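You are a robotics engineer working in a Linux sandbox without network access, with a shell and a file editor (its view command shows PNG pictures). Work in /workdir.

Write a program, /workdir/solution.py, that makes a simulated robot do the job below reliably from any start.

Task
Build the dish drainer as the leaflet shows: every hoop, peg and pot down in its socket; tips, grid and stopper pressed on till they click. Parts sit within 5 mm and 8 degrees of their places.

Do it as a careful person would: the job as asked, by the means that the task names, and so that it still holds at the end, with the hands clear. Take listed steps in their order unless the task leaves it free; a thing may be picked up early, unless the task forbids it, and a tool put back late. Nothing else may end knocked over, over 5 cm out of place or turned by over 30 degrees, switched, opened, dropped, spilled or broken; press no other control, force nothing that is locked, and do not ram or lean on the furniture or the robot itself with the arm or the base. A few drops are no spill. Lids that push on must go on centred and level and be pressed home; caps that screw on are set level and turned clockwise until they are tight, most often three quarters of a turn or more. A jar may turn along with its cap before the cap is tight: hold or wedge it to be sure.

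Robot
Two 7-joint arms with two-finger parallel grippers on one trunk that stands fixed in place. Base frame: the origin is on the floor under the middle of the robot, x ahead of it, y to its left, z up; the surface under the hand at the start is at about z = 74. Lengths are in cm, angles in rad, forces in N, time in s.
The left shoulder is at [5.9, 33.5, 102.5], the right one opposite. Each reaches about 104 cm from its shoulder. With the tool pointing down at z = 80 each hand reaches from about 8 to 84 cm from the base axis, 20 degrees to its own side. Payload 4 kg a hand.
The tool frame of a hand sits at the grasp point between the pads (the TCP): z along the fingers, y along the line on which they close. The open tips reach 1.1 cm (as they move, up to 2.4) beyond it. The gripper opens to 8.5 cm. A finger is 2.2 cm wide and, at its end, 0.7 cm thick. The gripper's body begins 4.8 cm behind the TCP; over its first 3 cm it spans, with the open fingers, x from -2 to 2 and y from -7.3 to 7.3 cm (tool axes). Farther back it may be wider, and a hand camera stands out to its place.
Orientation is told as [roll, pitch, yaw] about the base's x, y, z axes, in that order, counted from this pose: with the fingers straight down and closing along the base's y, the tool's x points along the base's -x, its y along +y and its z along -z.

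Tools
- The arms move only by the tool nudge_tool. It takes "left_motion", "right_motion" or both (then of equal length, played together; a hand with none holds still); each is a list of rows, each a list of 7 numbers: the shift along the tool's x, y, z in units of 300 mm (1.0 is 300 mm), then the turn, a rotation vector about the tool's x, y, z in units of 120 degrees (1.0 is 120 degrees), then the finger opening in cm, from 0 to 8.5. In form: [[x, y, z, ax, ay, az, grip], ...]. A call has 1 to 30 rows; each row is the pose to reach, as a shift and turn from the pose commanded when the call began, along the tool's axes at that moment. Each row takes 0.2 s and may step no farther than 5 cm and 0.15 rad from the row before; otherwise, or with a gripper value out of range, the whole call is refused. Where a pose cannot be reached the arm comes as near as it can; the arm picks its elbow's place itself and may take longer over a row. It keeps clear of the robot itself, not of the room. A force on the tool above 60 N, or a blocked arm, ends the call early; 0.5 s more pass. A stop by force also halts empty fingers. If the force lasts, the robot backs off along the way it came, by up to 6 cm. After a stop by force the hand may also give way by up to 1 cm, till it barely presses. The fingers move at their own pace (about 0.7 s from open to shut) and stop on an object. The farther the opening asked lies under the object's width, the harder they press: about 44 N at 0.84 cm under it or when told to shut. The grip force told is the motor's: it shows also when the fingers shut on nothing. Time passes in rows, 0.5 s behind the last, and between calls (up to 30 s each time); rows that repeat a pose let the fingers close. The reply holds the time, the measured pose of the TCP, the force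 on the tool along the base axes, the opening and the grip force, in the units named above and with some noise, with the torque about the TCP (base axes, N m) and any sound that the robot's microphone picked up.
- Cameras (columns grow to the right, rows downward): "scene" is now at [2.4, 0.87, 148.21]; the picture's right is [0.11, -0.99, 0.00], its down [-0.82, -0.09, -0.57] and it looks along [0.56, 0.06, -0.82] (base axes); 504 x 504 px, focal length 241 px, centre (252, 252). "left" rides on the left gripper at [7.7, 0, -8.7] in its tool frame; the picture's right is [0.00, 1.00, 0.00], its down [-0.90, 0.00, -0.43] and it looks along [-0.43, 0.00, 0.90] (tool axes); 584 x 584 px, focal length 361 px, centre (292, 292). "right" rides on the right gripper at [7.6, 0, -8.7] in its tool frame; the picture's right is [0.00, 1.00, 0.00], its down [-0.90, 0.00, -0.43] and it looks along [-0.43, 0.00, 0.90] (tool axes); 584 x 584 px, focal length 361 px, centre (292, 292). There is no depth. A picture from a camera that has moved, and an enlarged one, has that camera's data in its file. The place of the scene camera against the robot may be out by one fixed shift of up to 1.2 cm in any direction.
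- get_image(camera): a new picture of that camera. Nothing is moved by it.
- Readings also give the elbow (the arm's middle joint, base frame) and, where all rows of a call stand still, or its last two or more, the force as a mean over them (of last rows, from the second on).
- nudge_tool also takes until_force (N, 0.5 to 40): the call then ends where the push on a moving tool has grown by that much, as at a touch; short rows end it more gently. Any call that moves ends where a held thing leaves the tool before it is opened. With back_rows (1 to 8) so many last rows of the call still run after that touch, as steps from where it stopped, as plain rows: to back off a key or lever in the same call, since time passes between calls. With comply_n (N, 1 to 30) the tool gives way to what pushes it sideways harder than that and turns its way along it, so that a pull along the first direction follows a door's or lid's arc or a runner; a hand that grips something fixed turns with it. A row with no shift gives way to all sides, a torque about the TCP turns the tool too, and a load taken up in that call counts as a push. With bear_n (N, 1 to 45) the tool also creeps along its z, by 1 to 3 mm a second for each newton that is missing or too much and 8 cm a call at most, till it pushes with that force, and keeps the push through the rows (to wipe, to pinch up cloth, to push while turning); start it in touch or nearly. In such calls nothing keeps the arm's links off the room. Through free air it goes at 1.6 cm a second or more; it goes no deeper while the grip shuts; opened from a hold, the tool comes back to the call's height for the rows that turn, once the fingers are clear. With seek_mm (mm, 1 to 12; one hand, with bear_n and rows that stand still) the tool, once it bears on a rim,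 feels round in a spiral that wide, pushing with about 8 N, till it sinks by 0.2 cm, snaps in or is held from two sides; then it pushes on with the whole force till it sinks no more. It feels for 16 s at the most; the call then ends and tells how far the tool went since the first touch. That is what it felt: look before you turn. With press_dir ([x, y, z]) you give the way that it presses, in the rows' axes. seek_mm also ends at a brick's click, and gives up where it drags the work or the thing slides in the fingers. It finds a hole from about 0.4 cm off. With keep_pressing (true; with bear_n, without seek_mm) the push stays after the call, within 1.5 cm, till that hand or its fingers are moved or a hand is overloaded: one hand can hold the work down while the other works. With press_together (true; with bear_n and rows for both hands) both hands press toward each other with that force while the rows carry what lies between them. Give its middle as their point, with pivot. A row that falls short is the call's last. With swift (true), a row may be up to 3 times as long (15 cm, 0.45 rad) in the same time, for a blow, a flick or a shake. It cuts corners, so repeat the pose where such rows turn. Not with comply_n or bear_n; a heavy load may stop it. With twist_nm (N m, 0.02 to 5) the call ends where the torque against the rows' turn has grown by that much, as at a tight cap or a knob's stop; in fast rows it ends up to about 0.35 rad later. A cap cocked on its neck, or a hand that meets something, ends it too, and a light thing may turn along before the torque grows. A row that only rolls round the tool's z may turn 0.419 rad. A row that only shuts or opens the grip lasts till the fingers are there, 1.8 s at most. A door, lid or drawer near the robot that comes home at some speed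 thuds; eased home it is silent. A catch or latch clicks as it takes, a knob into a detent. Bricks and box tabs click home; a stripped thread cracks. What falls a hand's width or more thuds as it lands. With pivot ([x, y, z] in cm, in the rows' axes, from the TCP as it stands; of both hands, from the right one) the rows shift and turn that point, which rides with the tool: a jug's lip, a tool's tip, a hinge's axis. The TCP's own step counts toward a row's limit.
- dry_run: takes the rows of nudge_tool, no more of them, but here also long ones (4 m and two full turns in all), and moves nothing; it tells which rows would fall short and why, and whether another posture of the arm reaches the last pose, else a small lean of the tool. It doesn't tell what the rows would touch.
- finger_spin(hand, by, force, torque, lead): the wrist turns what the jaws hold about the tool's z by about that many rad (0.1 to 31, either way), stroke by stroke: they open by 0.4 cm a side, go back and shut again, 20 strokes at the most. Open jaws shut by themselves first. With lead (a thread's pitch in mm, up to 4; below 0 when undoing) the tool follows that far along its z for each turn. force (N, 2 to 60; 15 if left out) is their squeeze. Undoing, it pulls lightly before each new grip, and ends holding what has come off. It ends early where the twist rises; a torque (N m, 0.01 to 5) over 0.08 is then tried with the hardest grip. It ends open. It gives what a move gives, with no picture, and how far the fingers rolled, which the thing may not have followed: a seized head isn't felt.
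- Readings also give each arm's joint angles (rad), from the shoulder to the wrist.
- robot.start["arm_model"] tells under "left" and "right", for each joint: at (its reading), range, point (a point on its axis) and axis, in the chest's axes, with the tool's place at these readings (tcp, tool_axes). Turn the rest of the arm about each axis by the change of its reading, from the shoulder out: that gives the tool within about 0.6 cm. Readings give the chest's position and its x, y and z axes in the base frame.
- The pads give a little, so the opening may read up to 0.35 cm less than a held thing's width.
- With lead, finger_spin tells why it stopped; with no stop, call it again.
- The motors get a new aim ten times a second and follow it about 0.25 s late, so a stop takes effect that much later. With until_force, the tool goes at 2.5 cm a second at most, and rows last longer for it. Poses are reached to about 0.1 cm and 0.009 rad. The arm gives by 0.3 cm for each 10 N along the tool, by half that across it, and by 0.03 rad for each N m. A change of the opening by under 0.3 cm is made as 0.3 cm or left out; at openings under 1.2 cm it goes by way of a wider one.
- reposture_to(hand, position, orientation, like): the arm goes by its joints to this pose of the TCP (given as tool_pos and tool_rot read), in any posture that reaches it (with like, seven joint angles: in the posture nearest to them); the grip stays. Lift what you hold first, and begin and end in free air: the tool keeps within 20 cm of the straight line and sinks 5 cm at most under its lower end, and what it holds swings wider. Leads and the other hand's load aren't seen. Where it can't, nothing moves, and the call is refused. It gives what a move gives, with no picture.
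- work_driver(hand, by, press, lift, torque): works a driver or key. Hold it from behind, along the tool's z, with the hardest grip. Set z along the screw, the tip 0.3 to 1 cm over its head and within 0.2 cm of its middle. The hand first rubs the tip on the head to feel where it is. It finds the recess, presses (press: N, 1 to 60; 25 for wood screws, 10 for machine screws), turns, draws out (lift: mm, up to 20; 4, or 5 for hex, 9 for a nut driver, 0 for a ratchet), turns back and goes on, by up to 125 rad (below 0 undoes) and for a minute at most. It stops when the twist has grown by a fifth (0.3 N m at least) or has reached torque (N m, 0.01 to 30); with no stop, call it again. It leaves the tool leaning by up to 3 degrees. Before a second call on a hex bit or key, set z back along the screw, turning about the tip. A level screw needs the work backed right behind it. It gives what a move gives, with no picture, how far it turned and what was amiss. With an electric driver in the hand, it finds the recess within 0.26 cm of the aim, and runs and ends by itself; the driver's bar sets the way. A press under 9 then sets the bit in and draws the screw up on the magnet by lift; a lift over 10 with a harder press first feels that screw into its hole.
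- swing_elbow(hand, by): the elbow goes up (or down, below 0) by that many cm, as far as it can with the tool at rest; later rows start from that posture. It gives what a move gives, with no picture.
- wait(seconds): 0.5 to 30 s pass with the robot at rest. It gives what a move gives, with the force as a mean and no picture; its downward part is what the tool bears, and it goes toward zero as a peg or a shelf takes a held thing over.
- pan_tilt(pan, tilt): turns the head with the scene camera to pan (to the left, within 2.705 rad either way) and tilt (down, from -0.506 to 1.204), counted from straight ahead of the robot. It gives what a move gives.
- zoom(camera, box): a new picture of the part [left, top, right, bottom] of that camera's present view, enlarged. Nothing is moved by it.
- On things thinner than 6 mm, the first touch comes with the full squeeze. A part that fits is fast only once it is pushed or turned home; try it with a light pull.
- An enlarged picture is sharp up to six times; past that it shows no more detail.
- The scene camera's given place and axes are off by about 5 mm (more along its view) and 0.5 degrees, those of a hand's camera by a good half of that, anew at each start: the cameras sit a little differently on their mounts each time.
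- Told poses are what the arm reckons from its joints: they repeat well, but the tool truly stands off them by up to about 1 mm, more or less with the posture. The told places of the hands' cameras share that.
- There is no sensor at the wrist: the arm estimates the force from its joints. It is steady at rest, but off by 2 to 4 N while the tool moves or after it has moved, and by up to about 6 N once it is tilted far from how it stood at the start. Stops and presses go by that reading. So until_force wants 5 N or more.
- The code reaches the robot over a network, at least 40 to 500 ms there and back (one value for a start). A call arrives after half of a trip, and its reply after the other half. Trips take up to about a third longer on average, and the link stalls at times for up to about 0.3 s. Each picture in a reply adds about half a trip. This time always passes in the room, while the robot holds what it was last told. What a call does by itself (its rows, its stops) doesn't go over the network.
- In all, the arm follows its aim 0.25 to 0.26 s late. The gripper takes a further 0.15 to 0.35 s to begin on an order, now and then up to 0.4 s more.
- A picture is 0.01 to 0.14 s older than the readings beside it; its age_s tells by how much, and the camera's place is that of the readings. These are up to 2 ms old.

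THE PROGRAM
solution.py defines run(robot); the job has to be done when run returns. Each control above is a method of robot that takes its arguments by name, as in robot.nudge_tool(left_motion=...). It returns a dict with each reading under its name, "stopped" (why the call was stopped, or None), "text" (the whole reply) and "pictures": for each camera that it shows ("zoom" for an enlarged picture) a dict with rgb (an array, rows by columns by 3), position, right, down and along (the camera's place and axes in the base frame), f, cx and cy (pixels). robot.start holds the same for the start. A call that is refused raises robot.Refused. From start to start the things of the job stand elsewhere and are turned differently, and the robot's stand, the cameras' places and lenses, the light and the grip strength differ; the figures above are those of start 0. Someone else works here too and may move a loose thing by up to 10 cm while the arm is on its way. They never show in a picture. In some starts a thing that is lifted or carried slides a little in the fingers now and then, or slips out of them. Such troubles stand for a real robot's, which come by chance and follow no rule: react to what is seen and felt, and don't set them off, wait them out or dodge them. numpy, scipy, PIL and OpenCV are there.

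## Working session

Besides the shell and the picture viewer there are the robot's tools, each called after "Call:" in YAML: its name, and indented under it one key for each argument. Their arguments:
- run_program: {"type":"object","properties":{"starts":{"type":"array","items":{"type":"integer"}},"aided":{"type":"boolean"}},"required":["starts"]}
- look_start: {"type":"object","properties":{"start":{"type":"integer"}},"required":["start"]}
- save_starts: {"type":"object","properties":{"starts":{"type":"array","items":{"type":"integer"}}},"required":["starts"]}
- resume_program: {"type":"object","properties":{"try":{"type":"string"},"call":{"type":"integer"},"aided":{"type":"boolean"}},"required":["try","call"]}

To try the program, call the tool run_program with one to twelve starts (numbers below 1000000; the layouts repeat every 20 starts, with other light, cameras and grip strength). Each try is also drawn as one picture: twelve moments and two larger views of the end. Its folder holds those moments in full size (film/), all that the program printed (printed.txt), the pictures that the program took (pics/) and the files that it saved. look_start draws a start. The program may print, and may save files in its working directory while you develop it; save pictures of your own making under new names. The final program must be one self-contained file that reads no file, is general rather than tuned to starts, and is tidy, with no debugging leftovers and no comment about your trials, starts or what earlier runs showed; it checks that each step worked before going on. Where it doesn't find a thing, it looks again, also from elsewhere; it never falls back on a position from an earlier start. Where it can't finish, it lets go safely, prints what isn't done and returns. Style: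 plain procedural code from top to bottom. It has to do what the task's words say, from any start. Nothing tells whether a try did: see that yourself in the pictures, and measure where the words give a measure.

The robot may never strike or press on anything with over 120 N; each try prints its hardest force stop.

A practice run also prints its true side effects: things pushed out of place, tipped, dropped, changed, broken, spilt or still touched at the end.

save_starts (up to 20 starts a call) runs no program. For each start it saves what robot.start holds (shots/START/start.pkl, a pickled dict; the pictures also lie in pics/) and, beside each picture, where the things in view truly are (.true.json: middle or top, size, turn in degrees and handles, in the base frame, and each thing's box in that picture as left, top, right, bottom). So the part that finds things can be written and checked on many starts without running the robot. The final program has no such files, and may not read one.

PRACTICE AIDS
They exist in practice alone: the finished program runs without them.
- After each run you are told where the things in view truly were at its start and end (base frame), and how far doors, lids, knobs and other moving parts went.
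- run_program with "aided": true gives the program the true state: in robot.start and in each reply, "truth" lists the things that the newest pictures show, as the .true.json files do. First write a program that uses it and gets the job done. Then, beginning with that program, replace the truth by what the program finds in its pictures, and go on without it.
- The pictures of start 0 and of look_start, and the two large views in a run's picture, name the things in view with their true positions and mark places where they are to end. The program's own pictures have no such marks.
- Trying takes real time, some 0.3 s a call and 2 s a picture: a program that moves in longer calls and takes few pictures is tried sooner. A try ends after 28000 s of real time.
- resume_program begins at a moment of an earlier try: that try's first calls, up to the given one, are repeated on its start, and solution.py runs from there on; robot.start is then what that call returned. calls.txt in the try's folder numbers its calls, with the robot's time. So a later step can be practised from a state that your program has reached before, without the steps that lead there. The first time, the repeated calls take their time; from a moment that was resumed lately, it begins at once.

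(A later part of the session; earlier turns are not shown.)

```bash
cd /workdir && wc -l src/*.py && cat build.sh && ls
```

```text
   43 src/debug.py
   66 src/head.py
  428 src/job.py
  124 src/motion.py
  383 src/parts.py
  410 src/plan.py
  190 src/shapes.py
  211 src/sight.py
 1855 total
#!/bin/bash
# usage: build.sh [extra files...]  (debug build)
cd /workdir
cat src/head.py src/debug.py src/motion.py src/shapes.py src/sight.py src/parts.py src/plan.py src/job.py "$@" > solution.py
python3 -c "import ast;ast.parse(open('solution.py').read())" && wc -l solution.py
build.sh
exp.py
exp2.py
log.txt
mock.py
mont.py
obs.pkl
off.py
ov.py
pics
runs
shots
solution.py
src
start0
survey_exp.py
t1.py
t10.py
t11.py
t2.py
t3.py
t4.py
t5.py
t6.py
t7.py
t8.py
t9.py
truth.py
v
xhead.py
xlib.py
```

```bash
cd /workdir && cat src/head.py src/debug.py src/motion.py
```

```text
"""Builds the dish drainer in the order of its leaflet. Lengths are in cm, angles in rad, forces in N."""

import contextlib
import functools
import itertools
import re

import cv2
import numpy as np
from scipy.optimize import least_squares
from scipy.spatial.transform import Rotation

WORLD = {}
SIDE = {"left": 1, "right": -1}
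TABLE = 74.0
FINGERS_DOWN = np.diag([-1.0, 1.0, -1.0])
CUBE = np.array(list(itertools.product((-1.0, 1.0), repeat=3)))
UP = np.array([0.0, 0.0, 1.0])
SHOULDER = {hand: np.array([6.0, 33.5 * side, 102.5]) for hand, side in SIDE.items()}
UPPER_ARM, FOREARM, WRIST = 42.1, 31.4, 31.0

# The base, with x towards its pot rings. A socket is (middle of its top, inner and outer radius of its top).
BASE_HALF = np.array([16.5, 12.0])
BASE_FLOOR = 0.7
SOCKETS = {("hoop", k, side): (np.array([-13.8 + 3.5 * k, 4.0 + 4.5 * side, 2.6]), 0.66, 0.87)
           for k in range(6) for side in (-1, 1)}
SOCKETS.update({("peg", k): (np.array([-12.5 + 7.5 * k, -7.8, 2.6]), 0.79, 1.015) for k in range(3)})
SOCKETS[("drain",)] = (np.array([11.7, -8.5, 1.63]), 1.02, 1.35)
SOCKETS[("ring", 0)] = (np.array([11.7, 6.8, 2.37]), 2.88, 3.14)
SOCKETS[("ring", 1)] = (np.array([11.7, -1.2, 2.37]), 2.88, 3.14)

# The boards that hold the hoops and the pegs, with x away from the robot. A holder is (x, y, radius).
BOARD_HALF = np.array([16.0, 12.0])
BOARD_TOP = 0.8
HOOP_HOLDERS = [(x, y, 0.75) for x in (-12, -3, 3, 12) for y in (-7.5, 0, 7.5)]
PEG_HOLDERS = [(x, 0, 0.85) for x in (-11.5, -5.33, 0.85)]
LEAFLET_LEAN = np.eye(4)
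LEAFLET_LEAN[:3, :3] = Rotation.from_rotvec([0, 0.52, 0]).as_matrix()

# Each kind of part: how many there are, its colour, and the tilts in degrees at which it can lie at rest.
COUNTS = {"stopper": 1, "tall hoop": 3, "low hoop": 3, "peg": 3, "tip": 3, "cutlery pot": 1, "grid": 1, "brush pot": 1}
COLOUR = {"stopper": "black", "tall hoop": "white", "low hoop": "teal", "peg": "white", "tip": "orange",
          "cutlery pot": "white", "grid": "teal", "brush pot": "teal"}
RESTS = {"stopper": (0, 53, 113, 180), "tall hoop": (0, 90), "low hoop": (0, 90), "peg": (0, 90),
         "tip": (0, 90, 135, 180), "cutlery pot": (0, 90, 180), "grid": (0,), "brush pot": (0, 90, 180)}
# The opening of a hollow part: (its height, the way it faces along the axis, inner and outer radius of its rim).
MOUTH = {"tip": (0.0, -1, 0.55, 1.05), "cutlery pot": (9.8, 1, 2.35, 2.65), "brush pot": (6.6, 1, 2.35, 2.65)}

# The leaflet's steps, in order: where each part's foot ends on the base, and how deep each kind goes in.
SEATS = {("stopper", 0): (11.7, -8.5, 0.78)}
SEATS.update({("tall hoop", k): (-13.8 + 3.5 * k, 4.0, 0.7) for k in range(3)})
SEATS.update({("low hoop", k): (-3.3 + 3.5 * k, 4.0, 0.7) for k in range(3)})
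SEATS.update({("peg", k): (-12.5 + 7.5 * k, -7.8, 0.7) for k in range(3)})
SEATS.update({("tip", k): (-12.5 + 7.5 * k, -7.8, 10.7) for k in range(3)})
SEATS.update({("cutlery pot", 0): (11.7, 6.8, 0.7), ("grid", 0): (11.7, 6.8, 9.65), ("brush pot", 0): (11.7, -1.2, 0.7)})
DEPTH = {"stopper": 0.85, "tall hoop": 1.9, "low hoop": 1.9, "peg": 1.9, "tip": 0.8,
         "cutlery pot": 1.67, "grid": 0.85, "brush pot": 1.67}
CARRIER = {"tip": "peg", "grid": "cutlery pot"}
CLICKS = ("stopper", "tip", "grid")
# Where the pads take a part: (its width, the stretch of its height that has this width, the heights to aim at).
GRIPS = {"stopper": (1.56, (1.6, 2.55), (2.0,)), "tall hoop": (1.2, (2.0, 9.0), (7.0,)),
         "low hoop": (1.2, (2.0, 5.7), (4.4,)), "peg": (1.44, (2.0, 10.0), (8.8, 7.3)),
         "tip": (2.1, (0.0, 1.35), (0.7,)), "cutlery pot": (5.3, (0.2, 9.8), (8.6, 7.2)),
         "grid": (6.0, (0.0, 1.25), (0.65,)), "brush pot": (5.3, (0.2, 6.6), (5.4, 4.2))}
# The most that a part may lean when it is let go and still fall upright.
RIGHTS_ITSELF = {"stopper": 10, "tip": 30, "cutlery pot": 0, "grid": 55, "brush pot": 0}


import pickle, os, sys
np.set_printoptions(suppress=True, linewidth=200, precision=2)
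LOG = sys.stdout if os.environ.get('OFFLINE') else open('log.txt', 'w')
COUNT = [0]
def note(*a):
    print(*a, file=LOG); LOG.flush()
def trace(hand, goal, r, options):
    t = tool_pose(hand)
    extra = [l[:60] for l in r['text'].split('\n') if not l.startswith(('left_', 'right_', 'chest', 'head', 'time', 'left joints', 'right joints', 'stop'))]
    note(' .', r['time_s'], hand[0], t[:3, 3], 'e', t[:3, 3] - goal[:3, 3], (turn_vector(t[:3, :3] @ goal[:3, :3].T) * 1000).round(), 'F', r[hand + '_ft_force'], 'op', r[hand + '_opening'], 'q', reading(hand, 'joint angles'), options or '', (r['stopped'] or '')[11:75], extra or '')
def keep(picture, reply):
    COUNT[0] += 1
    picture['n'] = COUNT[0]
    picture['truth'] = reply.get('truth')
    pickle.dump({k: v for k, v in picture.items() if k != 'tone'}, open('p%03d.pkl' % COUNT[0], 'wb'))
    return picture
DEBUG = bool(os.environ.get('DEBUG'))

NAMES={'drain stopper':'stopper','glass peg':'peg','peg tip':'tip','cutlery grid':'grid'}
TRUTH=[]
def truth_gap(kind, frame):
    m = middle_of(kind, frame)
    ts = [t for t in TRUTH if NAMES.get(t['name'], t['name']) == kind]
    if not ts: return ''
    t = min(ts, key=lambda t: np.linalg.norm(t['centre'] - m))
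    return 'T %s tilt %.0f/%s' % (m - t['centre'], np.degrees(tilt_of(frame)), t['tilt'])
_keep = keep
def keep(picture, reply):
    if reply.get('truth'):
        new = reply['truth']
        if WORLD.get('truth_time', -9) > WORLD['reading']['time_s'] - 1.5:
            new = new + [o for o in TRUTH if not any(o['name'] == t['name'] and np.allclose(o['centre'], t['centre'], atol=0.4) for t in new)]
        TRUTH[:] = new
        WORLD['truth_time'] = WORLD['reading']['time_s']
    note('PIC', COUNT[0] + 1, picture['camera'])
    picture['world'] = {k: WORLD.get(k) for k in ('base', 'mount', 'grey', 'boards', 'leaflet')}
    picture['world']['parts'] = [{k: v for k, v in p.items() if k != 'pictures'} for p in WORLD['parts']]
    picture['world']['held'] = WORLD['held'] and (WORLD['held']['hand'], WORLD['held']['part']['kind'], WORLD['held']['in_hand'])
    return _keep(picture, reply)
def summary():
    note('END', WORLD['reading']['time_s'], COUNT[0], 'pictures')


# ---------------------------------------------------------------- geometry

def unit(v):
    v = np.asarray(v, float)
    return v / (np.linalg.norm(v, axis=-1, keepdims=True) + 1e-12)


def turn(vector):
    """Rotation matrix of a rotation vector."""
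    return cv2.Rodrigues(np.asarray(vector, float).reshape(3, 1))[0]


def turn_vector(matrix):
    return Rotation.from_matrix(matrix).as_rotvec()


def pose(position=(0, 0, 0), rotation=None):
    result = np.eye(4)
    result[:3, 3] = position
    if rotation is not None:
        result[:3, :3] = rotation
    return result


def inverse(frame):
    return pose(-frame[:3, :3].T @ frame[:3, 3], frame[:3, :3].T)


def apply(frame, points):
    return np.asarray(points, float) @ frame[:3, :3].T + frame[:3, 3]


def shifted(frame, shift):
    return pose(frame[:3, 3] + shift, frame[:3, :3])


def yawed(angle):
    return turn([0, 0, angle])


def pointing_down(yaw, pitch=0.0, roll=0.0):
    return Rotation.from_euler("xyz", [roll, pitch, yaw]).as_matrix() @ FINGERS_DOWN


def gap_between(a, b):
    """Distance and angle between two poses."""
    cosine = (np.trace(a[:3, :3].T @ b[:3, :3]) - 1) / 2
    return np.linalg.norm(a[:3, 3] - b[:3, 3]), np.arccos(np.clip(cosine, -1, 1))


def blend(a, b, share):
    spin = turn_vector(a[:3, :3].T @ b[:3, :3])
    return pose(a[:3, 3] + share * (b[:3, 3] - a[:3, 3]), a[:3, :3] @ turn(share * spin))


def subdivide(start, waypoints, step, angle):
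    poses = []
    for goal in waypoints:
        distance, swing = gap_between(start, goal)
        count = int(np.ceil(max(distance / step, swing / angle) - 0.001))
        poses += [blend(start, goal, k / count) for k in range(1, count + 1)]
        start = goal
    return poses


# ---------------------------------------------------------------- arms

def order(control, **arguments):
    """Calls a control of the robot, keeps its readings and counts the clicks that it heard."""
    reply = getattr(WORLD["robot"], control)(**arguments)
    if "left_tool_pos" in reply:
        WORLD["reading"] = reply
    WORLD["clicks"] += sum(line.startswith("heard") and ("snap" in line or "click" in line)
                           for line in reply["text"].splitlines())
    return reply


def reading(hand, name):
    return np.array(WORLD["reading"][hand + "_" + name], float)[()]


def tool_pose(hand):
    roll, pitch, yaw = reading(hand, "tool_rot")
    return pose(reading(hand, "tool_pos"), pointing_down(yaw, pitch, roll))


def rows_to(hand, poses):
    origin = inverse(WORLD["aim"][hand])
    return [[*map(float, local[:3, 3] / 30), *map(float, turn_vector(local[:3, :3]) / np.radians(120)),
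             WORLD["opening"][hand]] for local in (origin @ goal for goal in poses)]


def move(hand, waypoints, opening=None, step=4.0, rest=0, pressing=False, **options):
    """Takes the tool through the waypoints. Returns why it stopped early, if it did."""
    if opening is not None:
        WORLD["opening"][hand] = float(np.clip(opening, 0, 8.5))
    poses = subdivide(WORLD["aim"][hand], waypoints, step, 0.14) or waypoints[-1:]
    poses += poses[-1:] * rest
    while poses:
        count = next((n for n, goal in enumerate(poses[:30]) if gap_between(WORLD["aim"][hand], goal)[1] > 2.9), 30)
        batch, poses = poses[:count], poses[count:]
        reply = order("nudge_tool", **{hand + "_motion": rows_to(hand, batch)}, **options)
        distance, swing = gap_between(batch[-1], tool_pose(hand))
        trace(hand, batch[-1], reply, options)
        if reply["stopped"] or not pressing and (distance > 0.6 or swing > 0.04):
            WORLD["aim"][hand] = tool_pose(hand)
            return reply["stopped"] or "fell short"
        WORLD["aim"][hand] = blend(batch[-1], tool_pose(hand), 0.0 if pressing else 0.25)
    return None


def set_fingers(hand, opening):
    move(hand, [WORLD["aim"][hand]], opening, rest=1)
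    return float(reading(hand, "opening"))


def take_over(robot):
    WORLD.clear()
    WORLD.update(robot=robot, reading=robot.start, base=None, parts=[], boards={}, leaflet=None, grey={}, clicks=0,
                 held=None, busy=None, shunned=[], posture={}, unexplored=True)
    WORLD["aim"] = {hand: tool_pose(hand) for hand in SIDE}
    WORLD["opening"] = {hand: 8.5 for hand in SIDE}
```

```bash
cd /workdir && cat src/shapes.py src/sight.py
```

```text
# ---------------------------------------------------------------- shapes
# A piece is a convex body of revolution: (frame, rings), each ring a height and a radius.
# A solid is an upright slab with rounded corners: (frame, half sizes of its core, corner radius).

def frame_along(origin, axis):
    """A frame with its z along the axis and its y level."""
    axis = unit(axis)
    return pose(origin, yawed(np.arctan2(axis[1], axis[0])) @ turn([0, np.arccos(np.clip(axis[2], -1, 1)), 0]))


def lathe(*rings):
    return np.eye(4), np.array(rings, float)


def rod(start, end, radius):
    length = np.linalg.norm(np.subtract(end, start))
    return frame_along(start, np.subtract(end, start)), np.array([[0, radius], [length, radius]])


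def hoop_pieces(height):
    bend = [(2.5 + 2 * np.cos(a), height - 2.6 + 2 * np.sin(a)) for a in np.linspace(0, np.pi / 2, 4)]
    line = [(0, y, z) for y, z in [(4.5, 1.9)] + bend + [(-y, z) for y, z in bend[::-1]] + [(-4.5, 1.9)]]
    return ([rod((0, y, 0), (0, y, 1.9), 0.42) for y in (-4.5, 4.5)]
            + [rod(a, b, 0.6) for a, b in zip(line, line[1:])])


def piece_points(piece, count=32):
    frame, rings = piece
    angles = np.arange(count) * 2 * np.pi / count
    return apply(frame, np.concatenate([np.c_[r * np.cos(angles), r * np.sin(angles), np.full(count, z)]
                                        for z, r in rings]))


def piece_solid(piece):
    frame, rings = piece
    low, high = rings[0, 0], rings[-1, 0]
    return frame @ pose([0, 0, (low + high) / 2]), np.array([0, 0, (high - low) / 2]), rings[:, 1].max()


def block(low, high, radius=0.0):
    low, high = np.minimum(low, high), np.maximum(low, high)
    return pose((low + high) / 2), (high - low) / 2 - [radius, radius, 0], radius


def placed(frame, solids):
    return [(frame @ own, half, radius) for own, half, radius in solids]


def packed(solids):
    frames, halves, radii = (np.array(column, np.float32) for column in zip(*solids))
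    return frames[:, :3, :3], -np.einsum("ni,nij->nj", frames[:, :3, 3], frames[:, :3, :3]), halves, radii


def distances(pack, points):
    """Signed distance of each point (columns) from each solid (rows)."""
    rotations, shifts, halves, radii = pack
    beyond = np.abs(np.asarray(points, np.float32) @ rotations + shifts[:, None]) - halves[:, None]
    x, y, z = beyond[..., 0], beyond[..., 1], beyond[..., 2]
    side = np.hypot(np.maximum(x, 0), np.maximum(y, 0)) + np.minimum(np.maximum(x, y), 0) - radii[:, None]
    return np.hypot(np.maximum(side, 0), np.maximum(z, 0)) + np.minimum(np.maximum(side, z), 0)


def piece_surface(piece, spacing):
    frame, rings = piece
    profile = np.r_[[[rings[0, 0], 0]], rings, [[rings[-1, 0], 0]]]
    steps = [np.linspace(a, b, int(np.linalg.norm(b - a) / spacing) + 1, endpoint=False)
             for a, b in zip(profile, profile[1:])]
    return np.concatenate([piece_points((frame, [ring]), int(6.3 * ring[1] / spacing) + 2)
                           for ring in np.concatenate(steps)])


PIECES = {
    "stopper": [lathe((0, 0.63), (0.12, 0.75), (0.85, 0.75)), lathe((0.85, 1.4), (1.15, 1.4)),
                lathe((1.15, 0.7), (2.5, 0.78), (2.7, 0.6))],
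    "tall hoop": hoop_pieces(11.6),
    "low hoop": hoop_pieces(8.3),
    "peg": [lathe((0, 0.42), (0.12, 0.52), (1.9, 0.52)), lathe((1.9, 0.72), (10.0, 0.72)),
            lathe((10.0, 0.47), (10.7, 0.47), (10.8, 0.37))],
    "tip": [lathe((0, 1.05), (0.85, 1.05), (1.35, 1.0), (1.88, 0.56))],
    "cutlery pot": [lathe((0, 2.47), (0.2, 2.65), (9.8, 2.65))],
    "grid": [lathe((0, 3.0), (0.85, 3.0), (1.25, 2.95))],
    "brush pot": [lathe((0, 2.47), (0.2, 2.65), (6.6, 2.65))],
}
CLOUDS = {kind: [piece_points(piece) for piece in pieces] for kind, pieces in PIECES.items()}
HEIGHT = {kind: np.concatenate(clouds)[:, 2].max() for kind, clouds in CLOUDS.items()}
SURFACE = {kind: np.concatenate([piece_surface(piece, 0.4 if HEIGHT[kind] < 3 else 0.8) for piece in pieces])
           for kind, pieces in PIECES.items()}


def finger_length(opening):
    """How far the fingertips reach beyond the TCP."""
    return np.sqrt(5.75 ** 2 - (opening / 2 - 0.57) ** 2) - 3.3


def gripper_solids(opening):
    """Fingers, links, body, wrist and, last, the camera, in the tool frame."""
    w, tip = opening / 2, finger_length(opening)
    solids = []
    for s in (-1, 1):
        solids += [block([-1.1, s * w, tip - 3.75], [1.1, s * (w + 0.75), tip]),
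                   block([-1.1, s * (w + 0.75), tip - 3.75], [1.1, s * (w + 1.5), tip - 1.7]),
                   block([-1.4, s * (w + 0.2), tip - 4.4], [1.4, s * (w + 2.3), tip - 3.75]),
                   block([-1.95, s * (w + 0.2), -4.8], [1.95, s * (w + 3.1), tip - 4.4])]
    near, far = max(w + 3.1, 4.8), max(w + 2.8, 6.0)
    return solids + [block([-1.95, -near, -6.3], [1.95, near, -4.8]),
                     block([-1.95, -far, -10.5], [1.95, far, -6.3]),
                     block([-3.9, -3.9, -25], [3.9, 3.9, -7.8], 3.9),
                     block([-5.5, -5.5, -36], [5.5, 5.5, -25], 5.5),
                     block([-5.7, -1.4, -13.3], [-3, 1.4, -8.3]),
                     block([3, -4.5, -19], [7.6, 4.5, -13.5]),
                     block([4.5, -1.4, -13.5], [9.8, 1.4, -7.7])]


def robot_solids(hand, tool, opening, elbow):
    wrist = apply(tool, [0, 0, -WRIST])
    return ([piece_solid(rod(SHOULDER[hand], elbow, 6.0)), piece_solid(rod(elbow, wrist, 5.5))]
            + placed(tool, gripper_solids(opening)))


def arm_solids(hand):
    return robot_solids(hand, tool_pose(hand), reading(hand, "opening"), reading(hand, "elbow"))


def part_solids(kind, frame):
    return placed(frame, [piece_solid(piece) for piece in PIECES[kind]])


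def middle_of(kind, frame):
    return apply(frame, [0, 0, HEIGHT[kind] / 2])


def lowest(kind, frame):
    return apply(frame, np.concatenate(CLOUDS[kind]))[:, 2].min()


def tilt_of(frame):
    return np.arccos(np.clip(frame[2, 2], -1, 1))


def fixture_solids():
    """The base with its sockets, the table, the boards and the leaflet."""
    table = block([-50, -150, TABLE - 10], [200, 150, TABLE])
    if WORLD["base"] is None:
        return [table]
    solids = [block([*-BASE_HALF, 0], [*BASE_HALF, BASE_FLOOR], 1.5)]
    for s in (-1, 1):
        solids += [block([-BASE_HALF[0] + 1, s * BASE_HALF[1], 0], [BASE_HALF[0] - 1, s * (BASE_HALF[1] - 0.4), 1.5]),
                   block([s * BASE_HALF[0], -BASE_HALF[1] + 1, 0], [s * (BASE_HALF[0] - 0.4), BASE_HALF[1] - 1, 1.5])]
    solids += [block([x - r, y - r, 0], [x + r, y + r, z], r) for (x, y, z), _, r in SOCKETS.values()]
    solids = placed(WORLD["base"], solids) + [table]
    for frame, holders in WORLD["boards"].values():
        solids += placed(frame, [block([*-BOARD_HALF, 0], [*BOARD_HALF, BOARD_TOP], 1.0)]
                         + [block([x - r, y - r, 0], [x + r, y + r, 2.4], r) for x, y, r in holders])
    return solids + leaflet_solids()


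def leaflet_solids():
    if WORLD["leaflet"] is None:
        return []
    return (placed(WORLD["leaflet"] @ LEAFLET_LEAN, [block([-0.4, -21.5, 0], [1.5, 21.5, 30.5])])
            + placed(WORLD["leaflet"], [block([0, -21.5, 0], [16, 21.5, 1])]))


def scene_solids(leave_out=None):
    """Everything known to stand on the table."""
    return fixture_solids() + [solid for part in WORLD["parts"] if part is not leave_out
                               for solid in part_solids(part["kind"], part["pose"])]


def floor_height(points):
    """Height of the table, a board or the base's floor under these points."""
    heights = np.full(np.shape(points)[:-1], TABLE)
    plates = [(frame, BOARD_HALF, BOARD_TOP) for frame, _ in WORLD["boards"].values()]
    for frame, half, top in plates + [(WORLD["base"], BASE_HALF, BASE_FLOOR)]:
        heights[(np.abs(apply(inverse(frame), points)[..., :2]) < half).all(-1)] = TABLE + top
    return heights


def surface_points(half, radius, spacing):
    """Points all over a solid's surface, in its own frame."""
    size = half + [radius, radius, 0]
    counts = np.ceil(2 * size / spacing).astype(int) + 1
    grid = np.stack(np.meshgrid(*(np.linspace(-1, 1, count) for count in counts), indexing="ij"), -1).reshape(-1, 3)
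    points = grid[np.abs(grid).max(1) > 0.999] * size
    core = np.clip(points[:, :2], -half[:2], half[:2])
    out = points[:, :2] - core
    points[:, :2] = core + out * np.minimum(1, radius / (np.linalg.norm(out, axis=1, keepdims=True) + 1e-9))
    return points


# ---------------------------------------------------------------- pictures

def develop(camera, raw):
    """A picture with its camera's told pose and the robot's state at that moment."""
    axes = np.array([raw["right"], raw["down"], raw["along"]], float).T
    picture = dict(camera=camera, f=raw["f"], centre=np.array([raw["cx"], raw["cy"]], float),
                   told=pose(raw["position"], Rotation.from_matrix(axes).as_matrix()),
                   rgb=np.asarray(raw["rgb"], np.uint8), size=len(raw["rgb"]),
                   tools={hand: tool_pose(hand) for hand in SIDE},
                   arms=[solid for hand in SIDE for solid in arm_solids(hand)[:-1 if hand == camera else None]],
                   openings={hand: float(reading(hand, "opening")) for hand in SIDE})
    red, green, blue = np.log(cv2.GaussianBlur(picture["rgb"].astype(np.float32), (0, 0), 0.8) + 8).transpose(2, 0, 1)
    picture["tone"] = np.dstack([(red + green + blue) / 3, red - green, green - blue])
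    return picture


def eye(picture):
    return picture["told"] @ WORLD["mount"][picture["camera"]]


def project(picture, points, frame=None):
    local = apply(inverse(eye(picture) if frame is None else frame), points)
    return picture["centre"] + picture["f"] * local[..., :2] / np.maximum(local[..., 2:], 0.5)


def on_level(picture, pixels, height):
    """Where the rays through these pixels meet a level plane."""
    frame = eye(picture)
    flat = (np.asarray(pixels, float) - picture["centre"]) / picture["f"]
    rays = np.concatenate([flat, np.ones_like(flat[..., :1])], -1) @ frame[:3, :3].T
    return frame[:3, 3] + rays * (height - frame[2, 3]) / np.minimum(rays[..., 2:], -0.05)


def in_frame(picture, pixels, margin=2):
    return ((pixels > margin) & (pixels < picture["size"] - margin)).all(-1)


def sample(image, pixels):
    grid = (np.asarray(pixels) - 0.5).astype(np.float32)
    flat = grid.reshape(-1, 2)
    padded = np.pad(flat, ((0, -len(flat) % 1024), (0, 0))).reshape(-1, 1024, 2)
    values = cv2.remap(image, padded, None, cv2.INTER_LINEAR, borderMode=cv2.BORDER_REPLICATE)
    return values.reshape(-1, *image.shape[2:])[:len(flat)].reshape(grid.shape[:-1] + image.shape[2:])


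def level_grid(xs, ys, height):
    return np.stack(np.broadcast_arrays(xs[:, None], ys[None, :], height), -1).astype(float)


def snapshot(camera, points=None):
    """A new picture; enlarged round the given points, if there are any."""
    raw = WORLD["robot"].start["pictures"][camera]
    if points is not None:
        size = len(raw["rgb"])
        told = WORLD["scene_pose"] if camera == "scene" else tool_pose(camera) @ WORLD["camera_place"][camera]
        view = dict(centre=np.array([raw["cx"], raw["cy"]]), f=raw["f"])
        pixels = np.clip(project(view, points, told @ WORLD["mount"][camera]), 0, size)
        low, high = pixels.min(0), pixels.max(0)
        half = np.clip((high - low).max() / 2, size / 12, size / 2)
        if half < 0.45 * size:
            middle = np.clip((low + high) / 2, half, size - half)
            reply = order("zoom", camera=camera, box=[*map(float, middle - half), *map(float, middle + half)])
            return keep(develop(camera, reply["pictures"]["zoom"]), reply)
    reply = order("get_image", camera=camera)
    return keep(develop(camera, reply["pictures"][camera]), reply)


def box_round(centre, half):
    return np.asarray(centre, float) + CUBE * half


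def viewing_pose(hand, point, distance, rotation, row=-0.25):
    """The tool pose that shows the point above the fingers in the hand's picture."""
    place = WORLD["camera_place"][hand]
    ray = unit(rotation @ place[:3, :3] @ [0, row, 1])
    return pose(np.asarray(point) - distance * ray - rotation @ place[:3, 3], rotation)


def set_up_cameras():
    pictures = {camera: develop(camera, raw) for camera, raw in WORLD["robot"].start["pictures"].items()}
    WORLD["mount"] = {camera: np.eye(4) for camera in pictures}
    WORLD["camera_place"] = {hand: inverse(tool_pose(hand)) @ pictures[hand]["told"] for hand in SIDE}
    WORLD["scene_pose"] = pictures["scene"]["told"]


# ---------------------------------------------------------------- the base

def find_base_roughly(picture):
    """The pose of the grey tray on the warmer table, up to a half turn."""
    cell = 0.5
    xs, ys = np.arange(0, 110, cell), np.arange(-60, 70, cell)
    pixels = project(picture, level_grid(xs, ys, TABLE + 1.2))
    warmth = sample(picture["tone"], pixels)[..., 1:].sum(-1)
    wood = np.percentile(warmth[60:160, 40:-40], 70)
    greyness = (np.clip((wood - warmth) / 0.2, 0, 2) - 1).astype(np.float32) * in_frame(picture, pixels)
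    span = np.arange(-48, 49) * cell
    best = (-np.inf, None)
    for angle in np.radians(np.arange(0, 180, 3)):
        local = np.abs(level_grid(span, span, 0) @ yawed(angle))[..., :2] - BASE_HALF
        edge = local.max(-1)
        inner, outer = (edge < 0) & (edge > -2.5), (edge > 0.5) & (edge < 2.5)
        kernel = inner / inner.sum() - outer / outer.sum() + 0.5 * (edge < 0) / (edge < 0).sum()
        score = cv2.filter2D(greyness, -1, kernel.astype(np.float32), borderType=cv2.BORDER_CONSTANT)
        i, j = np.unravel_index(score.argmax(), score.shape)
        if score[i, j] > best[0]:
            best = (score[i, j], pose([xs[i], ys[j], TABLE], yawed(angle)))
    return best[1] if best[0] > 1.0 else None


def ring_response(picture, base, socket, reach, cell):
    """How well a socket's bright top ring fits at each place within reach of where it should be."""
    centre, inner, outer = SOCKETS[socket]
    span = np.arange(-round((outer + 0.2) / cell), round((outer + 0.2) / cell) + 1) * cell
    wide = np.arange(-(len(span) // 2 + round(reach / cell)), len(span) // 2 + round(reach / cell) + 1) * cell
    pixels = project(picture, apply(base, level_grid(wide, wide, 0) + centre))
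    patch = cv2.GaussianBlur(sample(picture["tone"][..., 0].copy(), pixels), (0, 0), 0.8)
    slopes = np.array(np.gradient(patch, cell))
    slopes = slopes / (np.hypot(*slopes) + 0.8) * in_frame(picture, pixels) * sample(picture["clear"], pixels)
    offsets = level_grid(span, span, 0)[..., :2]
    radius = np.linalg.norm(offsets, axis=-1) + 1e-9
    profile = np.exp(-(radius - inner) ** 2 / 0.005) / inner - np.exp(-(radius - outer) ** 2 / 0.005) / outer
    profile /= np.abs(profile).sum()
    return sum(cv2.matchTemplate(slopes[k].astype(np.float32), (profile * offsets[..., k] / radius).astype(np.float32),
                                 cv2.TM_CCORR) for k in (0, 1))


def socket_marks(picture, base, reach=0.5, swing=0.0):
    """Finds the sockets near where the base's pose puts them. Returns (score, {socket: pixel})."""
    cell = 0.05
    parts = [solid for part in WORLD["parts"] for solid in part_solids(part["kind"], part["pose"])]
    picture["clear"] = 1 - cover(picture, picture["arms"] + parts)
    shown = {}
    for socket, (centre, _, outer) in SOCKETS.items():
        pixels = project(picture, apply(base, piece_points((pose(centre), [(0, outer)]), 16)))
        shown[socket] = np.mean(in_frame(picture, pixels) * sample(picture["clear"], pixels))
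    sockets = [socket for socket in SOCKETS if shown[socket] > 0.35]
    if not sockets:
        return 0.0, {}
    slack = int(np.ceil(swing * 17 / cell)) + 5
    steps = round(reach / cell)
    maps = [ring_response(picture, base, socket, (steps + slack) * cell, cell) for socket in sockets]
    widened = [cv2.dilate(cv2.GaussianBlur(m, (0, 0), 1.0), np.ones((5, 5))) for m in maps]
    centres = np.array([SOCKETS[socket][0] for socket in sockets])
    best = (-np.inf, None)
    for angle in np.linspace(-swing, swing, 2 * int(swing / 0.008) + 1):
        corners = np.round((centres @ yawed(angle).T - centres)[:, :2] / cell).astype(int) + slack
        total = sum(m[i:i + 2 * steps + 1, j:j + 2 * steps + 1] for m, (i, j) in zip(widened, corners))
        if total.max() > best[0]:
            best = (total.max(), corners + np.unravel_index(total.argmax(), total.shape))
    marks = {}
    for socket, centre, response, (i, j) in zip(sockets, centres, maps, best[1]):
        window = response[i - 4:i + 5, j - 4:j + 5]
        di, dj = np.unravel_index(window.argmax(), window.shape)
        i, j = i + di - 4, j + dj - 4
        if response[i, j] > 0.1 + 0.1 * shown[socket]:
            peak = np.array([i + vertex(*response[i - 1:i + 2, j]), j + vertex(*response[i, j - 1:j + 2])])
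            marks[socket] = project(picture, apply(base, centre + [*(peak - steps - slack) * cell, 0]))
    return best[0] / sum(shown[socket] for socket in sockets), marks


def vertex(before, peak, after):
    """Offset of the top of a parabola through three equally spaced values."""
    return np.clip((before - after) / (2 * np.minimum(before - 2 * peak + after, -1e-9)), -1, 1)


def socket_misses(picture, marks, base, frame):
    """Sideways misses of the marks, in cm at the sockets."""
    points = apply(base, [SOCKETS[socket][0] for socket in marks])
    scale = np.linalg.norm(points - frame[:3, 3], axis=1, keepdims=True) / picture["f"]
    return ((project(picture, points, frame) - np.array(list(marks.values()))) * scale).ravel()


def slid(base, change):
    return pose(base[:3, 3] + [change[0], change[1], 0], yawed(change[2]) @ base[:3, :3])


def fit_base(picture, marks, base):
    """The base's pose on the table that explains the marks."""
    def misses(change):
        return np.r_[socket_misses(picture, marks, slid(base, change), eye(picture)) / 0.04, change / [3, 3, 0.02]]
    return slid(base, least_squares(misses, np.zeros(3), loss="soft_l1").x)


def calibrate(sightings, base):
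    """Fits the cameras' mounts and the base's pose to the sockets seen from several poses."""
    cameras = sorted({picture["camera"] for picture, _ in sightings})

    def unpack(values):
        mounts = values[3:3 + 6 * len(cameras)].reshape(-1, 6)
        return slid(base, values[:3]), dict(zip(cameras, mounts)), values[3 + 6 * len(cameras):].reshape(-1, 3)

    def misses(values):
        moved, mounts, sags = unpack(values)
        result = [sags.ravel() / 0.06]
        for camera, mount in mounts.items():
            result.append(mount / ([1.2] * 3 + [0.012] * 3 if camera == "scene" else [0.25, 0.25, 0.5] + [0.005] * 3))
        for (picture, marks), sag in zip(sightings, sags):
            mount = mounts[picture["camera"]]
            frame = shifted(picture["told"] @ pose(mount[:3], turn(mount[3:])), sag)
            result.append(socket_misses(picture, marks, moved, frame) / 0.025)
        return np.concatenate(result)

    start = np.zeros(3 + 6 * len(cameras) + 3 * len(sightings))
    start = least_squares(misses, start, x_scale="jac").x
    fit = least_squares(misses, start, loss="soft_l1", x_scale="jac")
    base, mounts, sags = unpack(fit.x)
    WORLD["mount"].update({camera: pose(mount[:3], turn(mount[3:])) for camera, mount in mounts.items()})
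    note("calibration", np.median(np.abs(fit.fun)), {c: (m * [1, 1, 1, 1000, 1000, 1000]).round(2) for c, m in mounts.items()}, np.abs(sags).max())
    return base
```

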